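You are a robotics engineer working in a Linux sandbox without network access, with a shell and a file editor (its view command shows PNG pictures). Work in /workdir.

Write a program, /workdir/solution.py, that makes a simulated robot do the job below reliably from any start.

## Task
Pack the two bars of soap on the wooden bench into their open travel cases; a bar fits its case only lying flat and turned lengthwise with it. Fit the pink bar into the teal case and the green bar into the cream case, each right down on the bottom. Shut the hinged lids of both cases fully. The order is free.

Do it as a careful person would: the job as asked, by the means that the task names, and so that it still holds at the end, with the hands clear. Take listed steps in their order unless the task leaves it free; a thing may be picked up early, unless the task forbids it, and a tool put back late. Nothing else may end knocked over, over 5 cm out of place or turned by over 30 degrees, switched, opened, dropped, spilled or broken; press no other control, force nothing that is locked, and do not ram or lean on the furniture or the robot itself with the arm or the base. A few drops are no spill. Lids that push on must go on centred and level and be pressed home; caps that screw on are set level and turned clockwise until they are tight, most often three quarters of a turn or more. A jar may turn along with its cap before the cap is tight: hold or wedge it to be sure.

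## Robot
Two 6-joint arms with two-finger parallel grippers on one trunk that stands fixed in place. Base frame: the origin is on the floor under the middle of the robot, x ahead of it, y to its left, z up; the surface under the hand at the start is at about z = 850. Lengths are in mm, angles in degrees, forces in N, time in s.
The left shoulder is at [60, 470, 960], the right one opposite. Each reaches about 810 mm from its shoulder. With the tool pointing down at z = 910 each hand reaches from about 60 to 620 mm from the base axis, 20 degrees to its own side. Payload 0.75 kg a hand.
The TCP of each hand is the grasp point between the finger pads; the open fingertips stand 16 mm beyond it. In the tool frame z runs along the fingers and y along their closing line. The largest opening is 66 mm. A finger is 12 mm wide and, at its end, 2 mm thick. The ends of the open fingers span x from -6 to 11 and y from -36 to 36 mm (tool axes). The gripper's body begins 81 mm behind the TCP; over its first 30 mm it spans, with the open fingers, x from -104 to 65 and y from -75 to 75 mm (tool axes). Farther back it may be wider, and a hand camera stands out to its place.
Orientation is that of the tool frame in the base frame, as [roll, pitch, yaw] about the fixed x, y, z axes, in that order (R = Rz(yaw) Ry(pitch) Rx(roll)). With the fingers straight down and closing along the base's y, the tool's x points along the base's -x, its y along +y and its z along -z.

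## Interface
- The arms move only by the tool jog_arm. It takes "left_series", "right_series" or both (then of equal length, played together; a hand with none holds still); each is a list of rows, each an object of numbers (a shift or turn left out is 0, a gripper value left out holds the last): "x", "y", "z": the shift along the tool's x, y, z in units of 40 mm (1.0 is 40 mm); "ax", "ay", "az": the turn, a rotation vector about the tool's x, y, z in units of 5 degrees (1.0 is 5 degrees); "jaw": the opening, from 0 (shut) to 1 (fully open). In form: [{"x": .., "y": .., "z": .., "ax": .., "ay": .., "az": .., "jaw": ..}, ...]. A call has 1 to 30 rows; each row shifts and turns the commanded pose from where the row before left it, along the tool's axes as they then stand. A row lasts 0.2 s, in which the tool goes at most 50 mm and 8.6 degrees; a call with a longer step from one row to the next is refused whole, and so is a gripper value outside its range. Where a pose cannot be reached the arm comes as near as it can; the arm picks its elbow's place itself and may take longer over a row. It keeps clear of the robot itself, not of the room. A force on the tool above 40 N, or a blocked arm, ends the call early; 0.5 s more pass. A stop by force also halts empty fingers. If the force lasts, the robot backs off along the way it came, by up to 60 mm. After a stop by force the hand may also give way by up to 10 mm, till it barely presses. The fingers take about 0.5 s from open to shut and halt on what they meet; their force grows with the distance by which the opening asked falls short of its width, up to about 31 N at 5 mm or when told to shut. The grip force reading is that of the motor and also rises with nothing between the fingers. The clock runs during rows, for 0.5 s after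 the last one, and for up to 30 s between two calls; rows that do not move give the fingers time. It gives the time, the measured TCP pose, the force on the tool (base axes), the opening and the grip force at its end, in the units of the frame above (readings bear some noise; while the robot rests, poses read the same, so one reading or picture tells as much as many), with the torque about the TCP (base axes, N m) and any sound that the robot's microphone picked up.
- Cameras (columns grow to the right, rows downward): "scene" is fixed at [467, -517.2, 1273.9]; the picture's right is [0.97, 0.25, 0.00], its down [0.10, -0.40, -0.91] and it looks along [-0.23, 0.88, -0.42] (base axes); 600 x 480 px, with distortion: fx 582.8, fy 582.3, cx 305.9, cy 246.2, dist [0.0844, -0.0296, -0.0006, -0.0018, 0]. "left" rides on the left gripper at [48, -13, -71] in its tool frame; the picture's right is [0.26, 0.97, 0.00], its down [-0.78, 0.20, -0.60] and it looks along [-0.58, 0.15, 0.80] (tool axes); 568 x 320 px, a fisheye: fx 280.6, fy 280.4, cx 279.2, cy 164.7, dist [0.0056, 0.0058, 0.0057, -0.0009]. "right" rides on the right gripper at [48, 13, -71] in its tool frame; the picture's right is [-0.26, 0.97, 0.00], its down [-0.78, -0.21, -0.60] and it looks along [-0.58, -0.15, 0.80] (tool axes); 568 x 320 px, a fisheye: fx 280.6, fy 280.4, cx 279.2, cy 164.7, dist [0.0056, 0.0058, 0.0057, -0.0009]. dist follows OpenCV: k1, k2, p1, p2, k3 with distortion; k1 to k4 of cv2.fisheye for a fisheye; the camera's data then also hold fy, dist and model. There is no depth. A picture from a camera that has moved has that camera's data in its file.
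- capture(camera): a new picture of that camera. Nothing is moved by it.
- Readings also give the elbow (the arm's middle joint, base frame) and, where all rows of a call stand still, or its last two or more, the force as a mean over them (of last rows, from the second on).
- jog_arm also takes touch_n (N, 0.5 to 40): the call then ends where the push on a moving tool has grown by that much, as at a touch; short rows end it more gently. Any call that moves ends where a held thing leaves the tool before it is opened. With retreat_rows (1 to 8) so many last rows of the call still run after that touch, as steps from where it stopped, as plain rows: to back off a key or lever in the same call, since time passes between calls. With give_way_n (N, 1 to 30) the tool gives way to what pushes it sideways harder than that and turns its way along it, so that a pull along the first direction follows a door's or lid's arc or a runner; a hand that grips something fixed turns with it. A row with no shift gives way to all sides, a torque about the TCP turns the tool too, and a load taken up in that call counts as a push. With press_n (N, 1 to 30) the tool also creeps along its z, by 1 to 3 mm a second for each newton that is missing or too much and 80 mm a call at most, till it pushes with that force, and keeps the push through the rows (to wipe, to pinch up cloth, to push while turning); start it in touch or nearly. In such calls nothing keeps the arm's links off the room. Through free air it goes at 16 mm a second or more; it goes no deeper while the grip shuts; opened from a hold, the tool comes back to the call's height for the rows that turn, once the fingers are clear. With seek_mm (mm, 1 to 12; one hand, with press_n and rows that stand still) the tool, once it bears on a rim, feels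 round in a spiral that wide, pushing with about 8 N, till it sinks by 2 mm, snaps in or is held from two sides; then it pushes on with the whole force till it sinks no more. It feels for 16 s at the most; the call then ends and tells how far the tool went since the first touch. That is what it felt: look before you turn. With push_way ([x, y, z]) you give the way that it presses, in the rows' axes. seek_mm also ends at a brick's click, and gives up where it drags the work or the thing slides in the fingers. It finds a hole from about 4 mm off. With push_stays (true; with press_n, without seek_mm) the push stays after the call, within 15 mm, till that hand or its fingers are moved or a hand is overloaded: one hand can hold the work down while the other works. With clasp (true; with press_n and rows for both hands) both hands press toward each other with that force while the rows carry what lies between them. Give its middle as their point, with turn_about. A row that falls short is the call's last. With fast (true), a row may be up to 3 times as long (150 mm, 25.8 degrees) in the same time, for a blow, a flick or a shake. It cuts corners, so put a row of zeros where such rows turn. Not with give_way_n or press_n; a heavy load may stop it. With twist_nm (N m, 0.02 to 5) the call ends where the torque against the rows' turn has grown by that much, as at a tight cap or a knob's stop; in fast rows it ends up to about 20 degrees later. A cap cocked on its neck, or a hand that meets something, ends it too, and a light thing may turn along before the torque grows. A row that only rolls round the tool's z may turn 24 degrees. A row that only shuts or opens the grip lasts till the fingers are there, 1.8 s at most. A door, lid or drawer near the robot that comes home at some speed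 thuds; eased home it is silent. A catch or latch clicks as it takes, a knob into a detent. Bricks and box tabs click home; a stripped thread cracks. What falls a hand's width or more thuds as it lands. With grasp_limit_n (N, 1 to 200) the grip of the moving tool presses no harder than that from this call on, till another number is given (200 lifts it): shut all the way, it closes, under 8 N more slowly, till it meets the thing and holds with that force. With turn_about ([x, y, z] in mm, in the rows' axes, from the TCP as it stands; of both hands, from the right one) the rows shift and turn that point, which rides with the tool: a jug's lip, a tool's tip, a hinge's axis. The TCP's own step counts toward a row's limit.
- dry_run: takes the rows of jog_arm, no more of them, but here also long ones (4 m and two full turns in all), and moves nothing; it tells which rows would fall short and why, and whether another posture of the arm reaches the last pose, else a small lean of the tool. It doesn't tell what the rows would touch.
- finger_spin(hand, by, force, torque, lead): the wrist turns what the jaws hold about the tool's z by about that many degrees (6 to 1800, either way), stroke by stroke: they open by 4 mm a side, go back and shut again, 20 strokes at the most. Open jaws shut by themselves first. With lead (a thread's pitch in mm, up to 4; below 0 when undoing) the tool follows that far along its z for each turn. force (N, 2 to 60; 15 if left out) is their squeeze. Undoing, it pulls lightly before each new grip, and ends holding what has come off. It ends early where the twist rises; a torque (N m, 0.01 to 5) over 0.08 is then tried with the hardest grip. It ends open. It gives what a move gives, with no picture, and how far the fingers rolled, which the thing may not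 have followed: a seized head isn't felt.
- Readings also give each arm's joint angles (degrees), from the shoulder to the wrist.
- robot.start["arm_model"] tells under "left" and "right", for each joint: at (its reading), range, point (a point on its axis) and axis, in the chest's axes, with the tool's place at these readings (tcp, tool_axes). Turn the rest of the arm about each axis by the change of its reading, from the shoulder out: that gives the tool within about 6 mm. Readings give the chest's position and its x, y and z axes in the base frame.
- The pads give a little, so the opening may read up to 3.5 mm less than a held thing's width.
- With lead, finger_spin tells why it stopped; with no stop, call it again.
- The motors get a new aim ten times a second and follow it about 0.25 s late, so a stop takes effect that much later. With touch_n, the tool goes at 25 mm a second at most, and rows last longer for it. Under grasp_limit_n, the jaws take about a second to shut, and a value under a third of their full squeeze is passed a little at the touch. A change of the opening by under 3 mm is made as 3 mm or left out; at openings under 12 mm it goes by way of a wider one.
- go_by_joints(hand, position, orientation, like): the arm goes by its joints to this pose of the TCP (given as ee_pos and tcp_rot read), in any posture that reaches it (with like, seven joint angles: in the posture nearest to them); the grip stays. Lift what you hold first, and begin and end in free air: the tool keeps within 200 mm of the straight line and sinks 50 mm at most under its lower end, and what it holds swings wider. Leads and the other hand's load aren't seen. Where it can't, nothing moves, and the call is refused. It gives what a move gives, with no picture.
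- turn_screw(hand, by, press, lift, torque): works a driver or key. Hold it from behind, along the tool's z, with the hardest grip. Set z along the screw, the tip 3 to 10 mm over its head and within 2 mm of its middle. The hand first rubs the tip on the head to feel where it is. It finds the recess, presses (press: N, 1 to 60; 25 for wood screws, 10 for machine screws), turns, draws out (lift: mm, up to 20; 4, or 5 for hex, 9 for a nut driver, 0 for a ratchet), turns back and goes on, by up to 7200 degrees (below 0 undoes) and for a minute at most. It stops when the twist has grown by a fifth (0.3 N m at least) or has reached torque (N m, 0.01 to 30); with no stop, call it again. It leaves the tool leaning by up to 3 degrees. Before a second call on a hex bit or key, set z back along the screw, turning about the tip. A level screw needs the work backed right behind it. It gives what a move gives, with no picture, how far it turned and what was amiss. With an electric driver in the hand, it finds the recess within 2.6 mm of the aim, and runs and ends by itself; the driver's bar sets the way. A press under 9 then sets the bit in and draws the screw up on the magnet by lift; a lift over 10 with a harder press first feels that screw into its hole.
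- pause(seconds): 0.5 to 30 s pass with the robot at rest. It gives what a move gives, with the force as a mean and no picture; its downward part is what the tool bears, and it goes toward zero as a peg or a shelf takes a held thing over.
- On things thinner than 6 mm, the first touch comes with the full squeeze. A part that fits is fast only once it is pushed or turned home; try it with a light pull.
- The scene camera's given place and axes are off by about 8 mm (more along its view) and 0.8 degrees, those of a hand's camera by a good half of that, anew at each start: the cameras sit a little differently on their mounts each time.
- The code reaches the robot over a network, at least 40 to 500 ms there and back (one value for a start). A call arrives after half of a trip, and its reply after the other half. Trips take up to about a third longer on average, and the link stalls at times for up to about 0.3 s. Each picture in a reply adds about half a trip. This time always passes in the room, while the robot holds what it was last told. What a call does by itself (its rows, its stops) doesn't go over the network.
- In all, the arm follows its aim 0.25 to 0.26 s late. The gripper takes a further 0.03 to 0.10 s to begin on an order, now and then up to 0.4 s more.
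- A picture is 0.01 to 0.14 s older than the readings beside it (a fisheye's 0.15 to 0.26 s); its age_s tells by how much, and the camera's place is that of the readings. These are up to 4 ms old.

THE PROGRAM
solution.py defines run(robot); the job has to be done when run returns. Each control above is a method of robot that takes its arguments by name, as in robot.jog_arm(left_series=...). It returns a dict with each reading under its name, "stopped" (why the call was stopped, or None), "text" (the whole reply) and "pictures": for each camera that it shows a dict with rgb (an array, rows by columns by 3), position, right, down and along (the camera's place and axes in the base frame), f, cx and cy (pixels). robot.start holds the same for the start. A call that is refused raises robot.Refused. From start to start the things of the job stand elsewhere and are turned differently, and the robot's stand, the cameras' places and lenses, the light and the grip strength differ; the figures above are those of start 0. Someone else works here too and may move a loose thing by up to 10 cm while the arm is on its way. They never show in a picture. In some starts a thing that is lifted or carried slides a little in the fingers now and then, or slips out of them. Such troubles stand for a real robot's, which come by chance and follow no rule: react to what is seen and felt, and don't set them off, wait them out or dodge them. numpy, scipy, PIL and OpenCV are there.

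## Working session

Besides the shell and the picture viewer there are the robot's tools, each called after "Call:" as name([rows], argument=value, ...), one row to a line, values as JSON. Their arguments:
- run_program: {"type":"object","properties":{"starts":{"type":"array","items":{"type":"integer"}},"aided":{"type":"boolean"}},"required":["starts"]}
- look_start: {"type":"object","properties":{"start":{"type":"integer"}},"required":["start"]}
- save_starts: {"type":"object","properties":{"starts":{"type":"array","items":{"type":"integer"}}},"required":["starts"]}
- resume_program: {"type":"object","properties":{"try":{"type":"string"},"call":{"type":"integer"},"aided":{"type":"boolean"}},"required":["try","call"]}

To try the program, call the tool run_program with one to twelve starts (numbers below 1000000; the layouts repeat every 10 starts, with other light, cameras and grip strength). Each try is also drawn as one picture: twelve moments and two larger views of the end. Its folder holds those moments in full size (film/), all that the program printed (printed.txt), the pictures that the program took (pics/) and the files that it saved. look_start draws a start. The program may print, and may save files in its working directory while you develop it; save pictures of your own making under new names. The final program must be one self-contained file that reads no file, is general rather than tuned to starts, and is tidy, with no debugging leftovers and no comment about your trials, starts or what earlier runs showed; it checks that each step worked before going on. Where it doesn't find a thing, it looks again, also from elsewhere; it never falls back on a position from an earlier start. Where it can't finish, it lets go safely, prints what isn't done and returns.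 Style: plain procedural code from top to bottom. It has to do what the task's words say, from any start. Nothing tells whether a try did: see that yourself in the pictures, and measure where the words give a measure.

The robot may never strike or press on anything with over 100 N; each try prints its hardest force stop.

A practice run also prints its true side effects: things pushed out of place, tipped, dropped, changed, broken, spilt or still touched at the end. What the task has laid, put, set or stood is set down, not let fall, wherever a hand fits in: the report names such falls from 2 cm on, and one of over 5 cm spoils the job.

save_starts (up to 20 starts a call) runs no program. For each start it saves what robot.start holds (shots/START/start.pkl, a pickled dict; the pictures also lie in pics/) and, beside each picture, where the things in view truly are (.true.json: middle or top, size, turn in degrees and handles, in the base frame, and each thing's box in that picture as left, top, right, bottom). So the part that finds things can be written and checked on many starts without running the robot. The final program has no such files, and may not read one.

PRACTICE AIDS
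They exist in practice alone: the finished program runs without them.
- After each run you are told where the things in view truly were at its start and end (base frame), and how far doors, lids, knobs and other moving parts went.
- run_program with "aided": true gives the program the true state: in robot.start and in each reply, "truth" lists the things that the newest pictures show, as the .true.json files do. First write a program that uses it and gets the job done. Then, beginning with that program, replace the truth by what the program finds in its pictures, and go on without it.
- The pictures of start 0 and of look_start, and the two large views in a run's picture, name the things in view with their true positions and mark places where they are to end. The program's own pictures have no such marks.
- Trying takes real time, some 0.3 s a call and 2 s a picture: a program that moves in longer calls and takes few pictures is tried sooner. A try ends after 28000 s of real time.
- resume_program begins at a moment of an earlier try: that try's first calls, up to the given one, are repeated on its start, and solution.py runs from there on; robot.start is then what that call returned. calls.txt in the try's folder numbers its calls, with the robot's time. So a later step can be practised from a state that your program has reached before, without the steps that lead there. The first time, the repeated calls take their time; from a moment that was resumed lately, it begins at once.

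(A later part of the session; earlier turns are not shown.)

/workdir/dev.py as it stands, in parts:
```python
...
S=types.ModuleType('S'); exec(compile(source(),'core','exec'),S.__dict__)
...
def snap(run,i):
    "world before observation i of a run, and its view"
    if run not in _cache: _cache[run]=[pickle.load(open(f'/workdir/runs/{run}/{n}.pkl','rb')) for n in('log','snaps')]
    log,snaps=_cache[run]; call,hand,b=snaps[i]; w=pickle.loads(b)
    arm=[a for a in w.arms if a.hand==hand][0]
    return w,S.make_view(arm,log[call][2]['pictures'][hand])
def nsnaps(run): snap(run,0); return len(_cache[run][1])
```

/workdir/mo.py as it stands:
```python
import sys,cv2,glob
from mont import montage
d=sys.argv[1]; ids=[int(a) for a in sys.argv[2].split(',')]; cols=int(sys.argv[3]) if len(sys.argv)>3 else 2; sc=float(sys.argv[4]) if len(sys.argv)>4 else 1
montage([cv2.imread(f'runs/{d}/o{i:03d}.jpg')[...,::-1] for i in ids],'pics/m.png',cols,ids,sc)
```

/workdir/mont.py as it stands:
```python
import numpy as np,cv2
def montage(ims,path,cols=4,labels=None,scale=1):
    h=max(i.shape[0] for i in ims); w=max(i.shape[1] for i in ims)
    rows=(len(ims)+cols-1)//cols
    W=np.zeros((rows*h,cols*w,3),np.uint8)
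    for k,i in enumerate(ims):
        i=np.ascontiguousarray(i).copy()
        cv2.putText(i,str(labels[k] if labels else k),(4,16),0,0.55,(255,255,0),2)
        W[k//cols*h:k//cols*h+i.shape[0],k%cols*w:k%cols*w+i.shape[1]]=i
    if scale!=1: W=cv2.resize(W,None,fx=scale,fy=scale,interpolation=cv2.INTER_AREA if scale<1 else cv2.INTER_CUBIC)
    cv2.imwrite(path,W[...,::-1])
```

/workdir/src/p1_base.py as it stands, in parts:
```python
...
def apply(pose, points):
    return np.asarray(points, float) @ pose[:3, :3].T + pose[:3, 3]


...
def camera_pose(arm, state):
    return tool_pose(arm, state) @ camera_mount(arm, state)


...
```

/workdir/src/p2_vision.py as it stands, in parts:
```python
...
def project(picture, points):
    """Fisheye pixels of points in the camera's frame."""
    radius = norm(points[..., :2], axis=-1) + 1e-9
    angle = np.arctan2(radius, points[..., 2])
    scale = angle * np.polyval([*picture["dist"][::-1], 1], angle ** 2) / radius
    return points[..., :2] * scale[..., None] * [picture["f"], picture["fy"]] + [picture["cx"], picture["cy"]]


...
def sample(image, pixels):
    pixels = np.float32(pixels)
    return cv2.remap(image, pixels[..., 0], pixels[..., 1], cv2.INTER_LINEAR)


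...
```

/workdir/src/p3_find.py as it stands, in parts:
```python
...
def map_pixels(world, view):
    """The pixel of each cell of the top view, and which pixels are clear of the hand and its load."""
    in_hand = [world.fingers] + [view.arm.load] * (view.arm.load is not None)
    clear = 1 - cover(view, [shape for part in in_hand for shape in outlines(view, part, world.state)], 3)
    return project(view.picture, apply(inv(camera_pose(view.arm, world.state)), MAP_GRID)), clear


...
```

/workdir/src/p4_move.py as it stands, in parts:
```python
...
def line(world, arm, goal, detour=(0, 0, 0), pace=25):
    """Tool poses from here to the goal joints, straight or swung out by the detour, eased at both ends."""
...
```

```bash
cd /workdir && grep -v "False miss" runs/014_start28/trace.txt | cut -c1-230 | sed -n 1,110p
```

```text
locate [pink bar,teal case,green bar,cream case]
 anchor_aim left -> None gap 66.1
 travel [ 293.5  449.7 1096.7]y175 -> True miss [0.5 0.3 0.6] F [ 3.8 -1.8 -5.3] #2
 anchor_aim right -> None gap 66.1
 travel [ 244.7 -351.2 1115.9]y-156 -> True miss [ 0.4 -0.8 -0.7] F [8.8 7.7 6. ] #4
 obs0 #5 no pink  | no teal  | no green | no cream   TRUE lid125.3 lid125.3 [414.0, 97.0, 865.0] y68
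 travel [ 261.3 -215.8 1115.9]y-134 -> True miss [ 0.1 -0.9  1.6] F [ -7.1 -11.2  -9.8] #6
 obs1 #7 no pink  | FOUND teal  [412.5 104.3 850. ]y69 [0. 0.] | FOUND green [ 319.1 -205.6  850. ]y94 [0. 0.] | FOUND cream [429.3 -38.7 850. ]y147 [0. 0.]  lid124.3 lid125.2 TRUE lid125.3 lid125.3 [436.0, -44.0, 865.0] y147 [414
 travel [ 275.4  -84.8 1115.9]y-123 -> True miss [-0.1  0.2 -0.3] F [ -9.6 -19.1 -13.4] #8
 obs2 #9 teal  1.00/0.97/1.5 | green 0.30/1.00/0.3! | no green | cream 0.82/0.97/1.7 | FOUND pink  [309.  201.9 850. ]y-168 [0. 0.]  lid124.7 lid126.0 TRUE lid125.3 lid125.3 [436.0, -44.0, 865.0] y147 [414.0, 97.0, 865.0] y68
= locate True
locate [teal case,pink bar]
= locate True
transfer pink bar
 travel [ 293.5 -449.7 1096.7]y-175 -> True miss [0.9 1.8 0.5] F [10.   2.   7.5] #10
 travel [415.6 184.2 940.9]y68 -> True miss [-1.4  1.2 -0.9] F [-14.7   8.1  -0.3] #11
 obs3 #12 pink  0.69/1.00/2.0 | teal  0.95/0.80/1.7 | green 0.66/1.00/1.4! | no green | cream 0.72/0.63/1.9  lid125.3 lid126.3 TRUE lid125.3 lid125.3 [414.0, 97.0, 865.0] y68
 pick left pink bar [ 5.3 -0.  30.8]y-0
  travel [243.5 173.5 928.9]y-168 -> True miss [-0.2 -1.2  0.9] F [-2.9  9.9  1.9] #14
  obs4 #15 pink  1.00/0.00/0.0! | FOUND pink  [322.1 128.4 850. ]y14 [0. 0.] | teal  0.30/1.00/1.4 | cream 0.15/1.00/1.2!  lid125.3 TRUE lid125.3 lid125.3 [414.0, 97.0, 865.0] y68 [436.0, -44.0, 865.0] y147
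 = pick False
 set_gap left 66.0 -> None gap 66.1
 step [241.9 176.7 971.3]y-168 -> True miss [-0.4 -0.2 -1.5] F [ -0.2   0.2 -11.6] #17
= transfer True
look_over pink bar
 locate [teal case,pink bar]
 = locate True
 travel [282.8 137.8 960.7]y152 -> True miss [-0.2  0.  -0.6] F [-10.   12.9  -4.6] #18
 obs5 #19 pink  1.00/0.99/1.1 | teal  1.00/0.86/1.7 | cream 0.38/0.97/1.6  lid125.1 lid126.2 TRUE lid125.3 lid125.3 [414.0, 97.0, 865.0] y68 [436.0, -44.0, 865.0] y147
 locate [teal case,pink bar]
 = locate True
 travel [302.3 163.4 960.7]y102 -> True miss [ 0.9 -0.3  1.1] F [  7.9 -11.6  -1. ] #20
 obs6 #21 pink  1.00/0.98/0.5 | teal  0.63/0.81/2.0 | green 0.73/1.00/1.4 | cream 0.65/0.87/1.4  lid125.1 lid125.9 TRUE lid125.3 lid125.3 [414.0, 97.0, 865.0] y68 [436.0, -44.0, 865.0] y147
= look_over None
locate [teal case,pink bar]
= locate True
transfer pink bar
 travel [421.8 175.3 947.7]y67 -> True miss [ 0.7  0.3 -1.3] F [-16.9   9.6  -3.1] #22
 obs7 #23 pink  0.51/1.00/0.3 | teal  0.84/0.87/1.8 | green 0.61/0.95/0.9! | no green | cream 0.79/0.68/2.4  lid125.0 lid126.0 TRUE lid125.3 lid125.3 [414.0, 97.0, 865.0] y68
 pick left pink bar [-23.9   0.   30.8]y180
  travel [247.9 101.8 935.7]y-167 -> True miss [-0.2  0.4 -0.4] F [-3.3 14.8 -0.8] #25
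  obs8 #26 pink  0.91/0.99/1.5 | teal  0.84/0.98/1.3 | cream 0.31/0.83/1.7  lid125.0 lid125.8 TRUE lid125.3 lid125.3 [414.0, 97.0, 865.0] y68 [436.0, -44.0, 865.0] y147
  travel [295.7 122.8 925.8]y-167 -> True miss [ 0.2 -0.4 -0. ] F [ 0.4 -3.9  6.6] #27
  obs9 #28 pink  0.89/1.00/1.9 | teal  0.73/0.93/1.3 | cream 0.23/0.82/0.4  lid125.1 lid125.8 TRUE lid125.3 lid125.3 [414.0, 97.0, 865.0] y68 [436.0, -44.0, 865.0] y147
  step [295.7 122.7 908.8]y-167 -> True miss [0.2 0.4 0.1] F [ 1.  -4.   6.6] #29
  obs10 #30 pink  0.95/0.99/1.5 | teal  0.66/0.93/1.3 | cream 0.12/0.97/1.1  lid125.1 lid125.8 TRUE lid125.3 lid125.3 [414.0, 97.0, 865.0] y68 [436.0, -44.0, 865.0] y147
  step [295.7 122.7 892.8]y-167 -> True miss [ 0.3 -0.1  0. ] F [ 0.8 -2.7  6.8] #31
  obs11 #32 pink  0.91/0.99/1.6 | teal  0.65/0.96/1.5  lid125.2 TRUE lid125.3 lid125.3 [414.0, 97.0, 865.0] y68 [436.0, -44.0, 865.0] y147
  step [295.7 122.6 880.8]y-166 -> True miss [ 0.1 -0.1 -0.2] F [-0.1 -3.8  6.6] #33
  set_gap left 0 -> None gap 49.1
  STOPPED #35 stopped in row 7 (left hand): the held thing left the tool; the commanded pose is now the measured one
 = pick False
 set_gap left 66.0 -> None gap 65.9
 anchor_aim left -> None gap 65.9
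 step [295.8 122.1 971.6]y-166 -> True miss [-0.7  0.   0.2] F [ -1.2   1.6 -10.6] #38
= transfer True
look_over pink bar
 locate [teal case,pink bar]
  travel [ 238.8  172.  1018.5]y124 -> True miss [-0.9  0.2 -0.8] F [  7.5 -13.9   0.9] #39
  obs12 #40 teal  0.79/0.93/1.1 | green 0.78/1.00/0.6 | cream 0.97/0.96/1.7 | FOUND pink  [320.  127.  850.2]y13 [ 0.3 -2.7]  lid125.2 lid125.6 BAR [320.6 127.1 863.2] y13 [ 0.3 -2.7] true [319.0, 129.0, 863.0] y15.0 
 = locate True
 travel [282.9 135.9 960.9]y152 -> True miss [-0.1  0.8  0.9] F [-9.5 13.2 -2.6] #41
 obs13 #42 teal  1.00/0.85/1.2 | cream 0.37/0.97/1.1 | pink  1.00/1.00/1.1  lid125.1 lid125.5 BAR [320.  127.6 864.2] y13 [ 0.7 -2.3] true [319.0, 129.0, 863.0] y15.0 
 locate [teal case,pink bar]
 = locate True
 travel [302.5 162.1 961.9]y102 -> True miss [-0.3  0.9 -0.5] F [ 12.3 -14.5   2.1] #43
 obs14 #44 teal  0.65/0.80/1.6 | green 0.73/1.00/0.5 | cream 0.65/0.88/1.4 | pink  1.00/1.00/1.0  lid125.1 lid125.5 BAR [320.2 127.4 863.7] y13 [ 0.4 -1.9] true [319.0, 129.0, 863.0] y15.0 
= look_over None
locate [teal case,pink bar]
= locate True
SEATED False [ -6.8 100.8   0.7] [  0.4  -1.9 -54. ]
transfer pink bar
 travel [421.5 173.8 947.7]y67 -> True miss [-1.8  0.6  0.1] F [-16.3   9.5  -1.7] #45
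 obs15 #46 teal  0.85/0.83/1.6 | green 0.64/1.00/0.5! | no green | cream 0.77/0.65/2.1 | pink  0.51/1.00/1.7  lid125.1 lid125.6 BAR [320.5 127.3 863. ] y13 [ 0.5 -1.7] true [319.0, 129.0, 863.0] y15.0 
 pick left pink bar [-23.9   0.   30.8]y180
  travel [251.8 100.2 937.8]y-167 -> True miss [ 0.  -0.7 -0.4] F [-4.  16.1 -2.9] #48
  obs16 #49 teal  0.87/0.99/1.2 | cream 0.33/0.81/1.5 | pink  0.94/1.00/2.2  lid125.1 lid125.5 BAR [320.4 127.2 863.2] y14 [ 0.4 -1.2] true [319.0, 129.0, 863.0] y15.0 
  travel [297.5 121.5 926.5]y-167 -> True miss [-1.3  0.4 -1.5] F [-0.9  0.9  2.7] #50
  obs17 #51 teal  0.70/0.91/0.9 | cream 0.19/0.91/0.4 | pink  0.97/1.00/2.5  lid125.1 lid125.5 BAR [320.2 127.2 863.4] y14 [ 0.4 -1. ] true [319.0, 129.0, 863.0] y15.0 
  step [297.3 121.5 909.5]y-166 -> True miss [ 0.2 -0.5  1.8] F [ 1.6 -3.8  7.4] #52
  obs18 #53 teal  0.67/0.92/0.6 | cream 0.13/0.97/0.7 | pink  0.96/1.00/2.4  lid125.1 lid125.5 BAR [320.1 127.2 863.5] y14 [ 0.3 -0.8] true [319.0, 129.0, 863.0] y15.0 
  step [297.2 121.5 893.6]y-166 -> True miss [-0.6 -0.9  1. ] F [ 0.  -4.   6.4] #54
  obs19 #55 teal  0.66/0.95/0.7 | pink  0.91/0.99/1.9  lid125.1 BAR [320.1 127.2 863.6] y14 [ 0.4 -0.7] true [319.0, 129.0, 863.0] y15.0 
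  step [297.1 121.4 881.7]y-166 -> True miss [ 0.1 -0.6  0.4] F [ 1.1 -3.2  7. ] #56
  set_gap left 0 -> None gap 49.1
  step [297.2 120.8 927. ]y-166 -> True miss [-0.4  0.1 -2.9] F [ -0.1   1.6 -12.1] #58
  obs20 #59 pink  0.86/1.00/0.2 | teal  0.39/0.16/4.2! | no teal  | cream 0.30/0.84/0.3 held [-17.4   0.    9.4] [ 0.4 24.7 -0.2] gap 49.1 lid125.5 
 = pick True
 place left pink bar [75,35,0]
 = place None
 step [296.8 120.9 926.6]y-166 -> True miss [-0.2 -0.5 -0.6] F [  1.4   1.  -10.8] #60
 place left pink bar [60,0]
 = place None
 step [296.6 120.4 926.6]y-166 -> True miss [-0.2 -0.7  0.4] F [  1.6  -0.9 -10.5] #61
 place left pink bar [90,45,0]
 = place None
 step [296.4 119.8 926.6]y-166 -> True miss [-0.4 -1.3  1.9] F [ 3.  -7.6 -5.9] #62
 lay_down left 25
  obs21 #63 pink  0.85/1.00/0.1 | teal  0.39/0.19/0.8! | no teal  | cream 0.37/0.76/11.4! | no cream held [-17.4   0.    9.4] [ 0.4 24.8 -0.2] gap 49.1  
  step [296.  118.6 891.8]y-166 -> True miss [-0.1  1.  -0.5] F [ 2.2 -3.1  5.4] #64
  obs22 #65 pink  0.85/1.00/0.3 | teal  0.50/0.14/0.5! | no teal  | cream 0.13/0.81/1.1 held [-17.3   0.    9.3] [ 0.3 24.9 -0.2] gap 49.1 lid125.5 
  step [295.6 119.8 881.6]y-165 -> True miss [0.2 0.1 0.5] F [ 1.5 -2.7  8. ] #66
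  set_gap left 66.0 -> None gap 66.1
 = lay_down None
 step [295.4 120.4 921.7]y-166 -> True miss [ 0.3  0.7 -0.6] F [  0.3   1.  -10.6] #68
 set_gap left 66.0 -> None gap 66.1
 step [295.7 121.2 971.7]y-165 -> True miss [-0.5 -0.1  0.4] F [  0.1   1.9 -10. ] #69
= transfer True
look_over pink bar
 locate [teal case,pink bar]
```

```bash
cd /workdir && python3 mo.py 014_start28 16,17,18,21,22,23,24,25 2 0.8
```

```text
(no output)
```

View /workdir/pics/m.png

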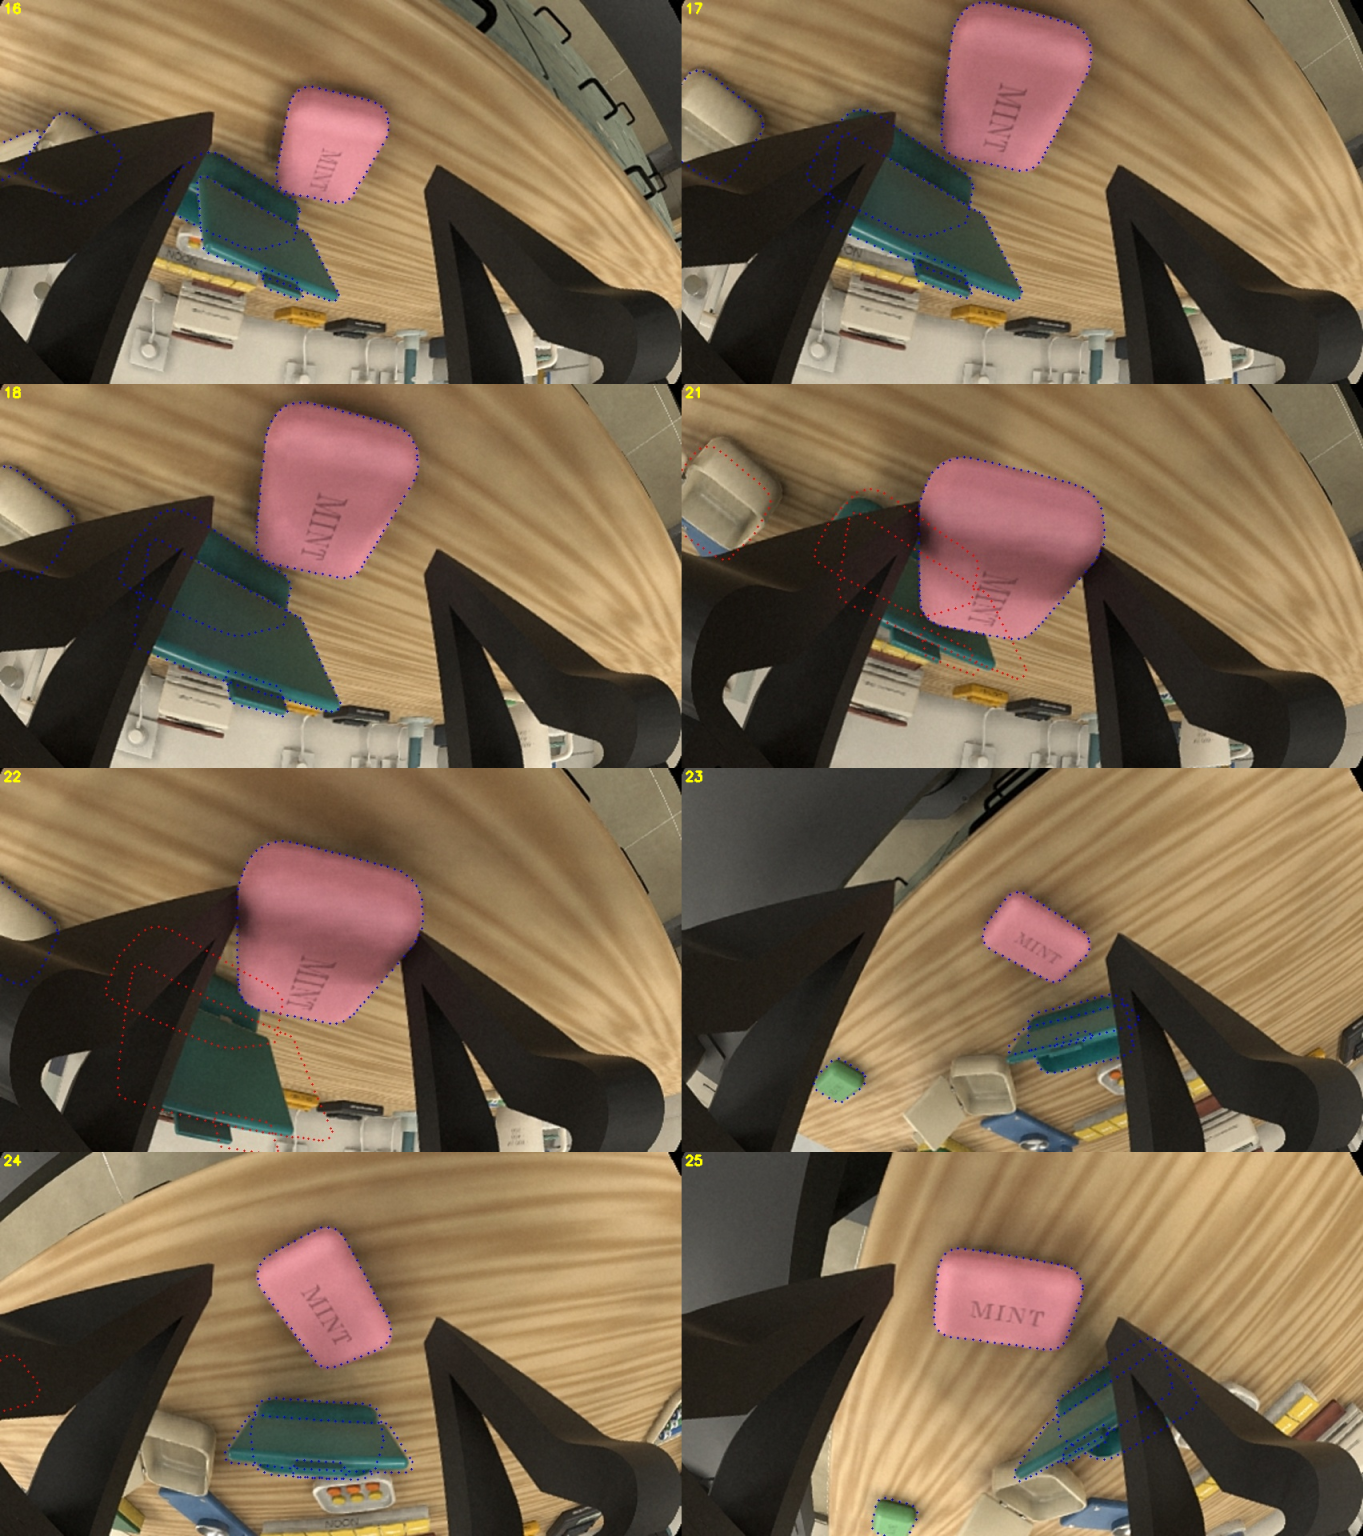

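```bash
cd /workdir && cat > st1.py <<'E'
import re,glob,sys
import numpy as np
rows=[]
for f in sorted(sum([glob.glob(f'runs/{p}*/trace.txt') for p in sys.argv[1:]],[])):
    for l in open(f):
        if l.lstrip().startswith('obs'):
            for m in re.finditer(r'(pink |teal |green|cream) ([\d.]+)/([\d.]+)/([\d.]+)(!?)',l):
                rows.append((f.split('/')[1],l.split()[0],m[1],float(m[2]),float(m[3]),float(m[4]),m[5],'held' in l))
acc=[r for r in rows if not r[6]]
s=np.array([r[5] for r in acc]); print(len(acc),np.percentile(s,[50,90,99,99.9]))
for r in acc:
    if r[5]>4: print(r)
print('low support accepted'); 
for n in ('pink ','teal ','green','cream'):
    q=np.array([r[4] for r in acc if r[2]==n]); print(n,len(q),np.percentile(q,[1,5,25,50]))
E
python3 st1.py 013 014; grep -v "False miss" runs/014_start28/trace.txt | cut -c1-200 | sed -n 110,150p
```

```text
1492 [1.2    2.2    4.     6.4509]
('013_start13', 'obs28', 'cream', 0.21, 0.78, 4.6, '', True)
('013_start15', 'obs10', 'cream', 0.3, 0.59, 4.7, '', True)
('013_start19', 'obs25', 'cream', 0.28, 0.91, 5.0, '', True)
('014_start26', 'obs3', 'cream', 0.95, 0.81, 4.3, '', False)
('014_start27', 'obs13', 'teal ', 0.34, 0.82, 5.1, '', True)
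('014_start28', 'obs23', 'teal ', 0.76, 0.58, 6.5, '', False)
('014_start28', 'obs24', 'pink ', 1.0, 1.0, 6.4, '', False)
('014_start28', 'obs26', 'teal ', 0.98, 0.69, 7.1, '', False)
('014_start28', 'obs27', 'teal ', 0.8, 0.83, 4.4, '', False)
('014_start28', 'obs27', 'pink ', 1.0, 0.96, 5.2, '', False)
('014_start28', 'obs28', 'teal ', 0.71, 0.86, 4.8, '', False)
('014_start28', 'obs32', 'teal ', 0.33, 0.59, 4.5, '', True)
('014_start28', 'obs50', 'teal ', 0.5, 0.97, 5.6, '', False)
('014_start29', 'obs28', 'cream', 0.26, 0.92, 4.9, '', True)
low support accepted
pink  250 [0.8047 0.9145 0.98   1.    ]
teal  484 [0.5783 0.7315 0.87   0.93  ]
green 263 [0.7124 0.783  0.95   1.    ]
cream 495 [0.56  0.667 0.82  0.89 ]
 locate [teal case,pink bar]
  travel [ 238.7  170.1 1018.5]y124 -> True miss [-0.4 -0.9 -0.2] F [  7.5 -13.2   1.6] #70
  obs23 #71 teal  0.76/0.58/6.5 | green 0.92/0.17/4.7! | FOUND green [ 300.5 -195.6  850. ]y91 [0. 0.] | cream 0.94/0.17/5.4! | no cream | FOUND pink  [308.3 127.8 845.9]y13 [ 0.5 -3.1]  lid125.1 BAR 
 = locate True
 travel [271.5 137.4 956.6]y151 -> True miss [ 1.3 -0.3  0.2] F [-9.5 13.8 -1.4] #72
 obs24 #73 teal  1.00/0.45/4.0! | FOUND teal  [422.7  88.8 850. ]y71 [0. 0.] | pink  1.00/1.00/6.4 | no cream  lid120.3 BAR [308.2 128.5 861.8] y14 [ 0.5 -3.1] true [318.0, 127.0, 863.0] y15.0 
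 locate [teal case,pink bar]
 = locate True
 travel [291.4 163.4 959.5]y101 -> True miss [0.9 0.  0.6] F [  9.8 -14.1   1.6] #74
 obs25 #75 teal  0.57/0.81/4.0 | green 0.71/1.00/2.4 | pink  1.00/1.00/2.9 | no cream  lid120.6 BAR [307.2 129.1 864.3] y14 [ 0.3 -3.2] true [318.0, 127.0, 863.0] y15.0 
= look_over None
locate [teal case,pink bar]
= locate True
SEATED False [ -1.3 118.6   1.3] [  0.3  -3.2 -57.1]
transfer pink bar
 travel [422.2 176.3 940.9]y71 -> True miss [-0.3  1.6 -0.4] F [-17.9   7.2  -2.6] #76
 obs26 #77 teal  0.98/0.69/7.1 | green 1.00/0.73/1.5 | pink  0.63/0.98/3.6 | no cream  lid121.7 BAR [308.7 129.5 864.4] y13 [ 0.1 -2.4] true [318.0, 127.0, 863.0] y15.0 
 pick left pink bar [-5.3  0.  30.8]y180
  travel [234.4 102.4 933.7]y-167 -> True miss [ 1.3  0.7 -0.7] F [-3.  11.8  0.7] #79
  obs27 #80 teal  0.80/0.83/4.4 | pink  1.00/0.96/5.2 | no cream  lid122.0 BAR [309.4 127.9 864.9] y13 [ 0.2 -2. ] true [318.0, 127.0, 863.0] y15.0 
  travel [304.9 126.8 927.8]y-167 -> True miss [ 0.4  0.6 -0.2] F [-0.1 -1.3  5.8] #81
  obs28 #82 teal  0.71/0.86/4.8 | pink  0.62/1.00/2.6 | no cream  lid122.4 BAR [309.9 127.5 864.6] y13 [ 0.3 -1.5] true [318.0, 127.0, 863.0] y15.0 
  step [305.2 126.2 910.5]y-167 -> True miss [ 0.4 -0.1  0.9] F [ 2.2 -2.9  6.5] #83
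  obs29 #84 teal  0.64/0.81/3.2 | pink  0.68/0.97/1.8 | no cream  lid122.5 BAR [310.1 127.3 864.6] y14 [ 0.3 -1.4] true [318.0, 127.0, 863.0] y15.0 
  step [305.3 126.1 894.5]y-167 -> True miss [-0.1 -0.6  0.5] F [ 2.  -3.3  6.5] #85
  obs30 #86 teal  0.61/0.83/2.1 | pink  0.85/0.97/2.3 | no cream  lid122.6 BAR [310.1 127.2 864.7] y14 [ 0.3 -1.2] true [318.0, 127.0, 863.0] y15.0 
  step [305.3 125.9 882.5]y-166 -> True miss [ 0.5  0.1 -0.2] F [ 1.7 -3.5  7. ] #87
  set_gap left 0 -> None gap 49.1
  step [305.7 126.  926.4]y-167 -> True miss [-2.   0.7 -3.1] F [  0.1   1.5 -11.8] #89
  obs31 #90 pink  0.87/1.00/0.2 | teal  0.42/0.96/1.5 | no cream held [0.6 0.1 0.9] [-0.2 29.9  0.2] gap 49.1 lid122.6 
 = pick True
 place left pink bar [75,35,0]
  travel [495.8  65.6 925.3]y70 -> True miss [-0.7  0.6 -2.5] F [-29.4  19.1  -4.8] #92
  obs32 #93 pink  0.89/1.00/2.1 | teal  0.33/0.59/4.5 | green 0.51/0.00/0.0! | no green | no cream held [ 4.3  0.2 10.4] [ 0.1 32.9 -0.1] gap 49.1 lid122.7 
  travel [459.6  81.  935. ]y70 -> True miss [-0.5  0.1 -1.7] F [ 25.9 -16.   -0.5] #94
  obs33 #95 pink  0.89/0.98/0.1 | teal  0.32/0.82/0.9 | green 0.86/0.00/0.0! | no green | no cream held [ 4.3  0.2 10.3] [ 0.2 32.9 -0.2] gap 49.1 lid122.7 
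  travel [426.6  92.8 934.9]y70 -> True miss [ 0.3  0.2 -0.7] F [ 22.4 -13.1  -0.6] #96
  obs34 #97 pink  0.90/0.95/0.2 | teal  0.20/0.62/1.2 | no green | no cream held [ 4.3  0.1 10.2] [ 0.2 33.  -0.1] gap 49.1 lid122.8 REL est [ 1.1 -0.4 57.5] true [ 0.6  1.3 57. ] dyaw 0
  step [426.7  92.8 927.8]y70 -> True miss [ 0.4  0.8 -1. ] F [ 4.4 -1.9  5.1] #98
  obs35 #99 pink  0.90/0.97/0.2 | teal  0.19/0.50/1.5! | no green | no cream held [ 4.3  0.2 10.3] [ 0.3 32.8 -0.2] gap 49.1  REL est [ 0.8 -0.1 49.9] true [-0.3  1.  49. ] dyaw 0
 = place None
```

```bash
cd /workdir && for f in runs/014_*/trace.txt; do grep -B2 "^ *release" $f | grep -o "held.*" | cut -c1-150; done; echo; for f in runs/014_*/trace.txt; do grep -A3 "^ *release" $f | grep set_gap | cut -c1-100; done; grep -h -B6 STOPPED runs/014_start26/trace.txt | cut -c1-220
```

```text
held [-0.6  0.2 -1. ] [-0.8 10.8  0.1] gap 49.2 lid125.2 lid124.7 REL est [ 0.4  0.9 33.7] true [ 1.1  0.9 33. ] dyaw 0
held [ 3.4 -0.6 -0.1] [  0.6 -32.   -0.9] gap 49.2 lid125.2 REL est [-1.5 -1.1 33.1] true [ 0.  0. 32.] dyaw 0
held [ 0.1  0.1 -1.8] [ 0.2 -0.7 -0.3] gap 49.2 lid124.6 lid125.4 REL est [ 0.5  0.1 33.5] true [ 0. -0. 33.] dyaw 0
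held [0.4 0.2 1.4] [ -0.4 -30.5  -0.2] gap 49.2 lid125.4 REL est [-0.4  0.9 35.6] true [ 0.  0. 35.] dyaw 1
held [-1.   0.1 -0.5] [  0.  -10.3   0.1] gap 49.2 lid124.7 lid125.3 REL est [-0.  -0.1 35.3] true [ 0. -1. 35.] dyaw -1
held [0.4 0.1 5.8] [-0.3 -0.   0.1] gap 49.2 lid-1.8 lid125.3 REL est [ 0.4 -0.1 25.8] true [ 0.  0. 25.] dyaw 0
held [-0.7  0.1 -1.4] [-0.5 -1.   0.2] gap 49.3 lid124.6 REL est [ 0.   0.7 33.9] true [-0.9  0.5 32. ] dyaw 0
held [-0.1  0.  -1.7] [ 0.7  0.3 -0.1] gap 49.3 lid125.5 REL est [-0.5  1.3 33.6] true [-0.6  1.3 33. ] dyaw 1
held [ 2.4 -0.2 10.7] [-0.5 35.7  0.3] gap 49.1 lid122.9 REL est [-1.6  0.5 25.7] true [-0.3  1.  24. ] dyaw 0
held [ 0.2 -0.1 -2.1] [ 0.1  0.4 -0.4] gap 49.1 lid124.7 REL est [ 0.4  0.8 32.9] true [ 0.8  0.5 32. ] dyaw 0
held [-0.5  0.  -2.1] [ 0.2 -0.2 -0. ] gap 49.1 lid125.3 REL est [-0.3 -0.3 34.3] true [ 1.  -0.1 34. ] dyaw 0
held [-0.9  0.   8.7] [ 0.3  1.8 -0.2] gap 49.1 lid-3.8 lid125.1 REL est [-0.3 -0.3 23.5] true [-0.2 -1.  23. ] dyaw 1

   set_gap left 58 -> None gap 58.1
   set_gap left 58 -> None gap 58.1
   set_gap left 58 -> None gap 58.3
   set_gap left 58 -> None gap 58.3
   set_gap left 58 -> None gap 58.1
   set_gap right 58 -> None gap 58.1
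   set_gap left 58 -> None gap 58.2
   set_gap right 58 -> None gap 58.2
   set_gap left 58 -> None gap 58.1
   set_gap right 58 -> None gap 58.1
   set_gap left 58 -> None gap 58.2
   set_gap right 58 -> None gap 58.2
  set_gap left 0 -> None gap 49.2
  step [339.  294.5 925.6]y134 -> True miss [ 0.   0.6 -1.4] F [  1.2  -0.1 -10.3] #23
  obs8 #24 pink  0.73/1.00/0.3 | teal  0.20/1.00/0.3 held [-1.2  0.1 -0.2] [ 0.4 15.2 -0.4] gap 49.2 lid125.0 
 = pick True
 place left pink bar [75,35,0]
  travel [529.7  41.1 924.6]y88 -> False miss [-189.9  254.2   -0.3] F [0] #24
  STOPPED #25 stopped in row 9 (left hand): the held thing left the tool; the commanded pose is now the measured one
```

```bash
cd /workdir && cat > top.py <<'E'
from dev import *
# top view mosaics of the bench from a run's observations
ims=[];names=[]
for run in sys.argv[1:]:
    acc=None
    xs=np.arange(100,760,2.);ys=np.arange(700,-600,-2.)
    G=np.stack(np.broadcast_arrays(xs[::-1,None],ys[None,:],850.),-1)
    best=np.full(G.shape[:2],1e9);out=np.zeros(G.shape,np.uint8)
    for i in range(min(nsnaps(run),30)):
        w,v=snap(run,i); C=S.camera_pose(v.arm,w.state)
        if C[2,3]<1080: continue
        px=S.project(v.picture,S.apply(np.linalg.inv(C),G)); _,clear=S.map_pixels(w,v)
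        ok=S.sample(np.float32(clear),px)>.99; d=np.linalg.norm(G-C[:3,3],axis=-1)/(C[2,3]-850)
        m=ok&(d<best); out[m]=S.sample(v.picture['rgb'],px)[m]; best[m]=d[m]
    for x in (200,250,640): cv2.line(out,(0,int((758-x)/2)),(650,int((758-x)/2)),(255,0,0),1)
    ims.append(out);names.append(run)
montage(ims,'pics/m.png',2,names,1)
E
python3 top.py 014_start15 014_start26 014_start27 014_start28 013_start20 013_start21 013_start22 013_start23
```

```text
(no output)
```

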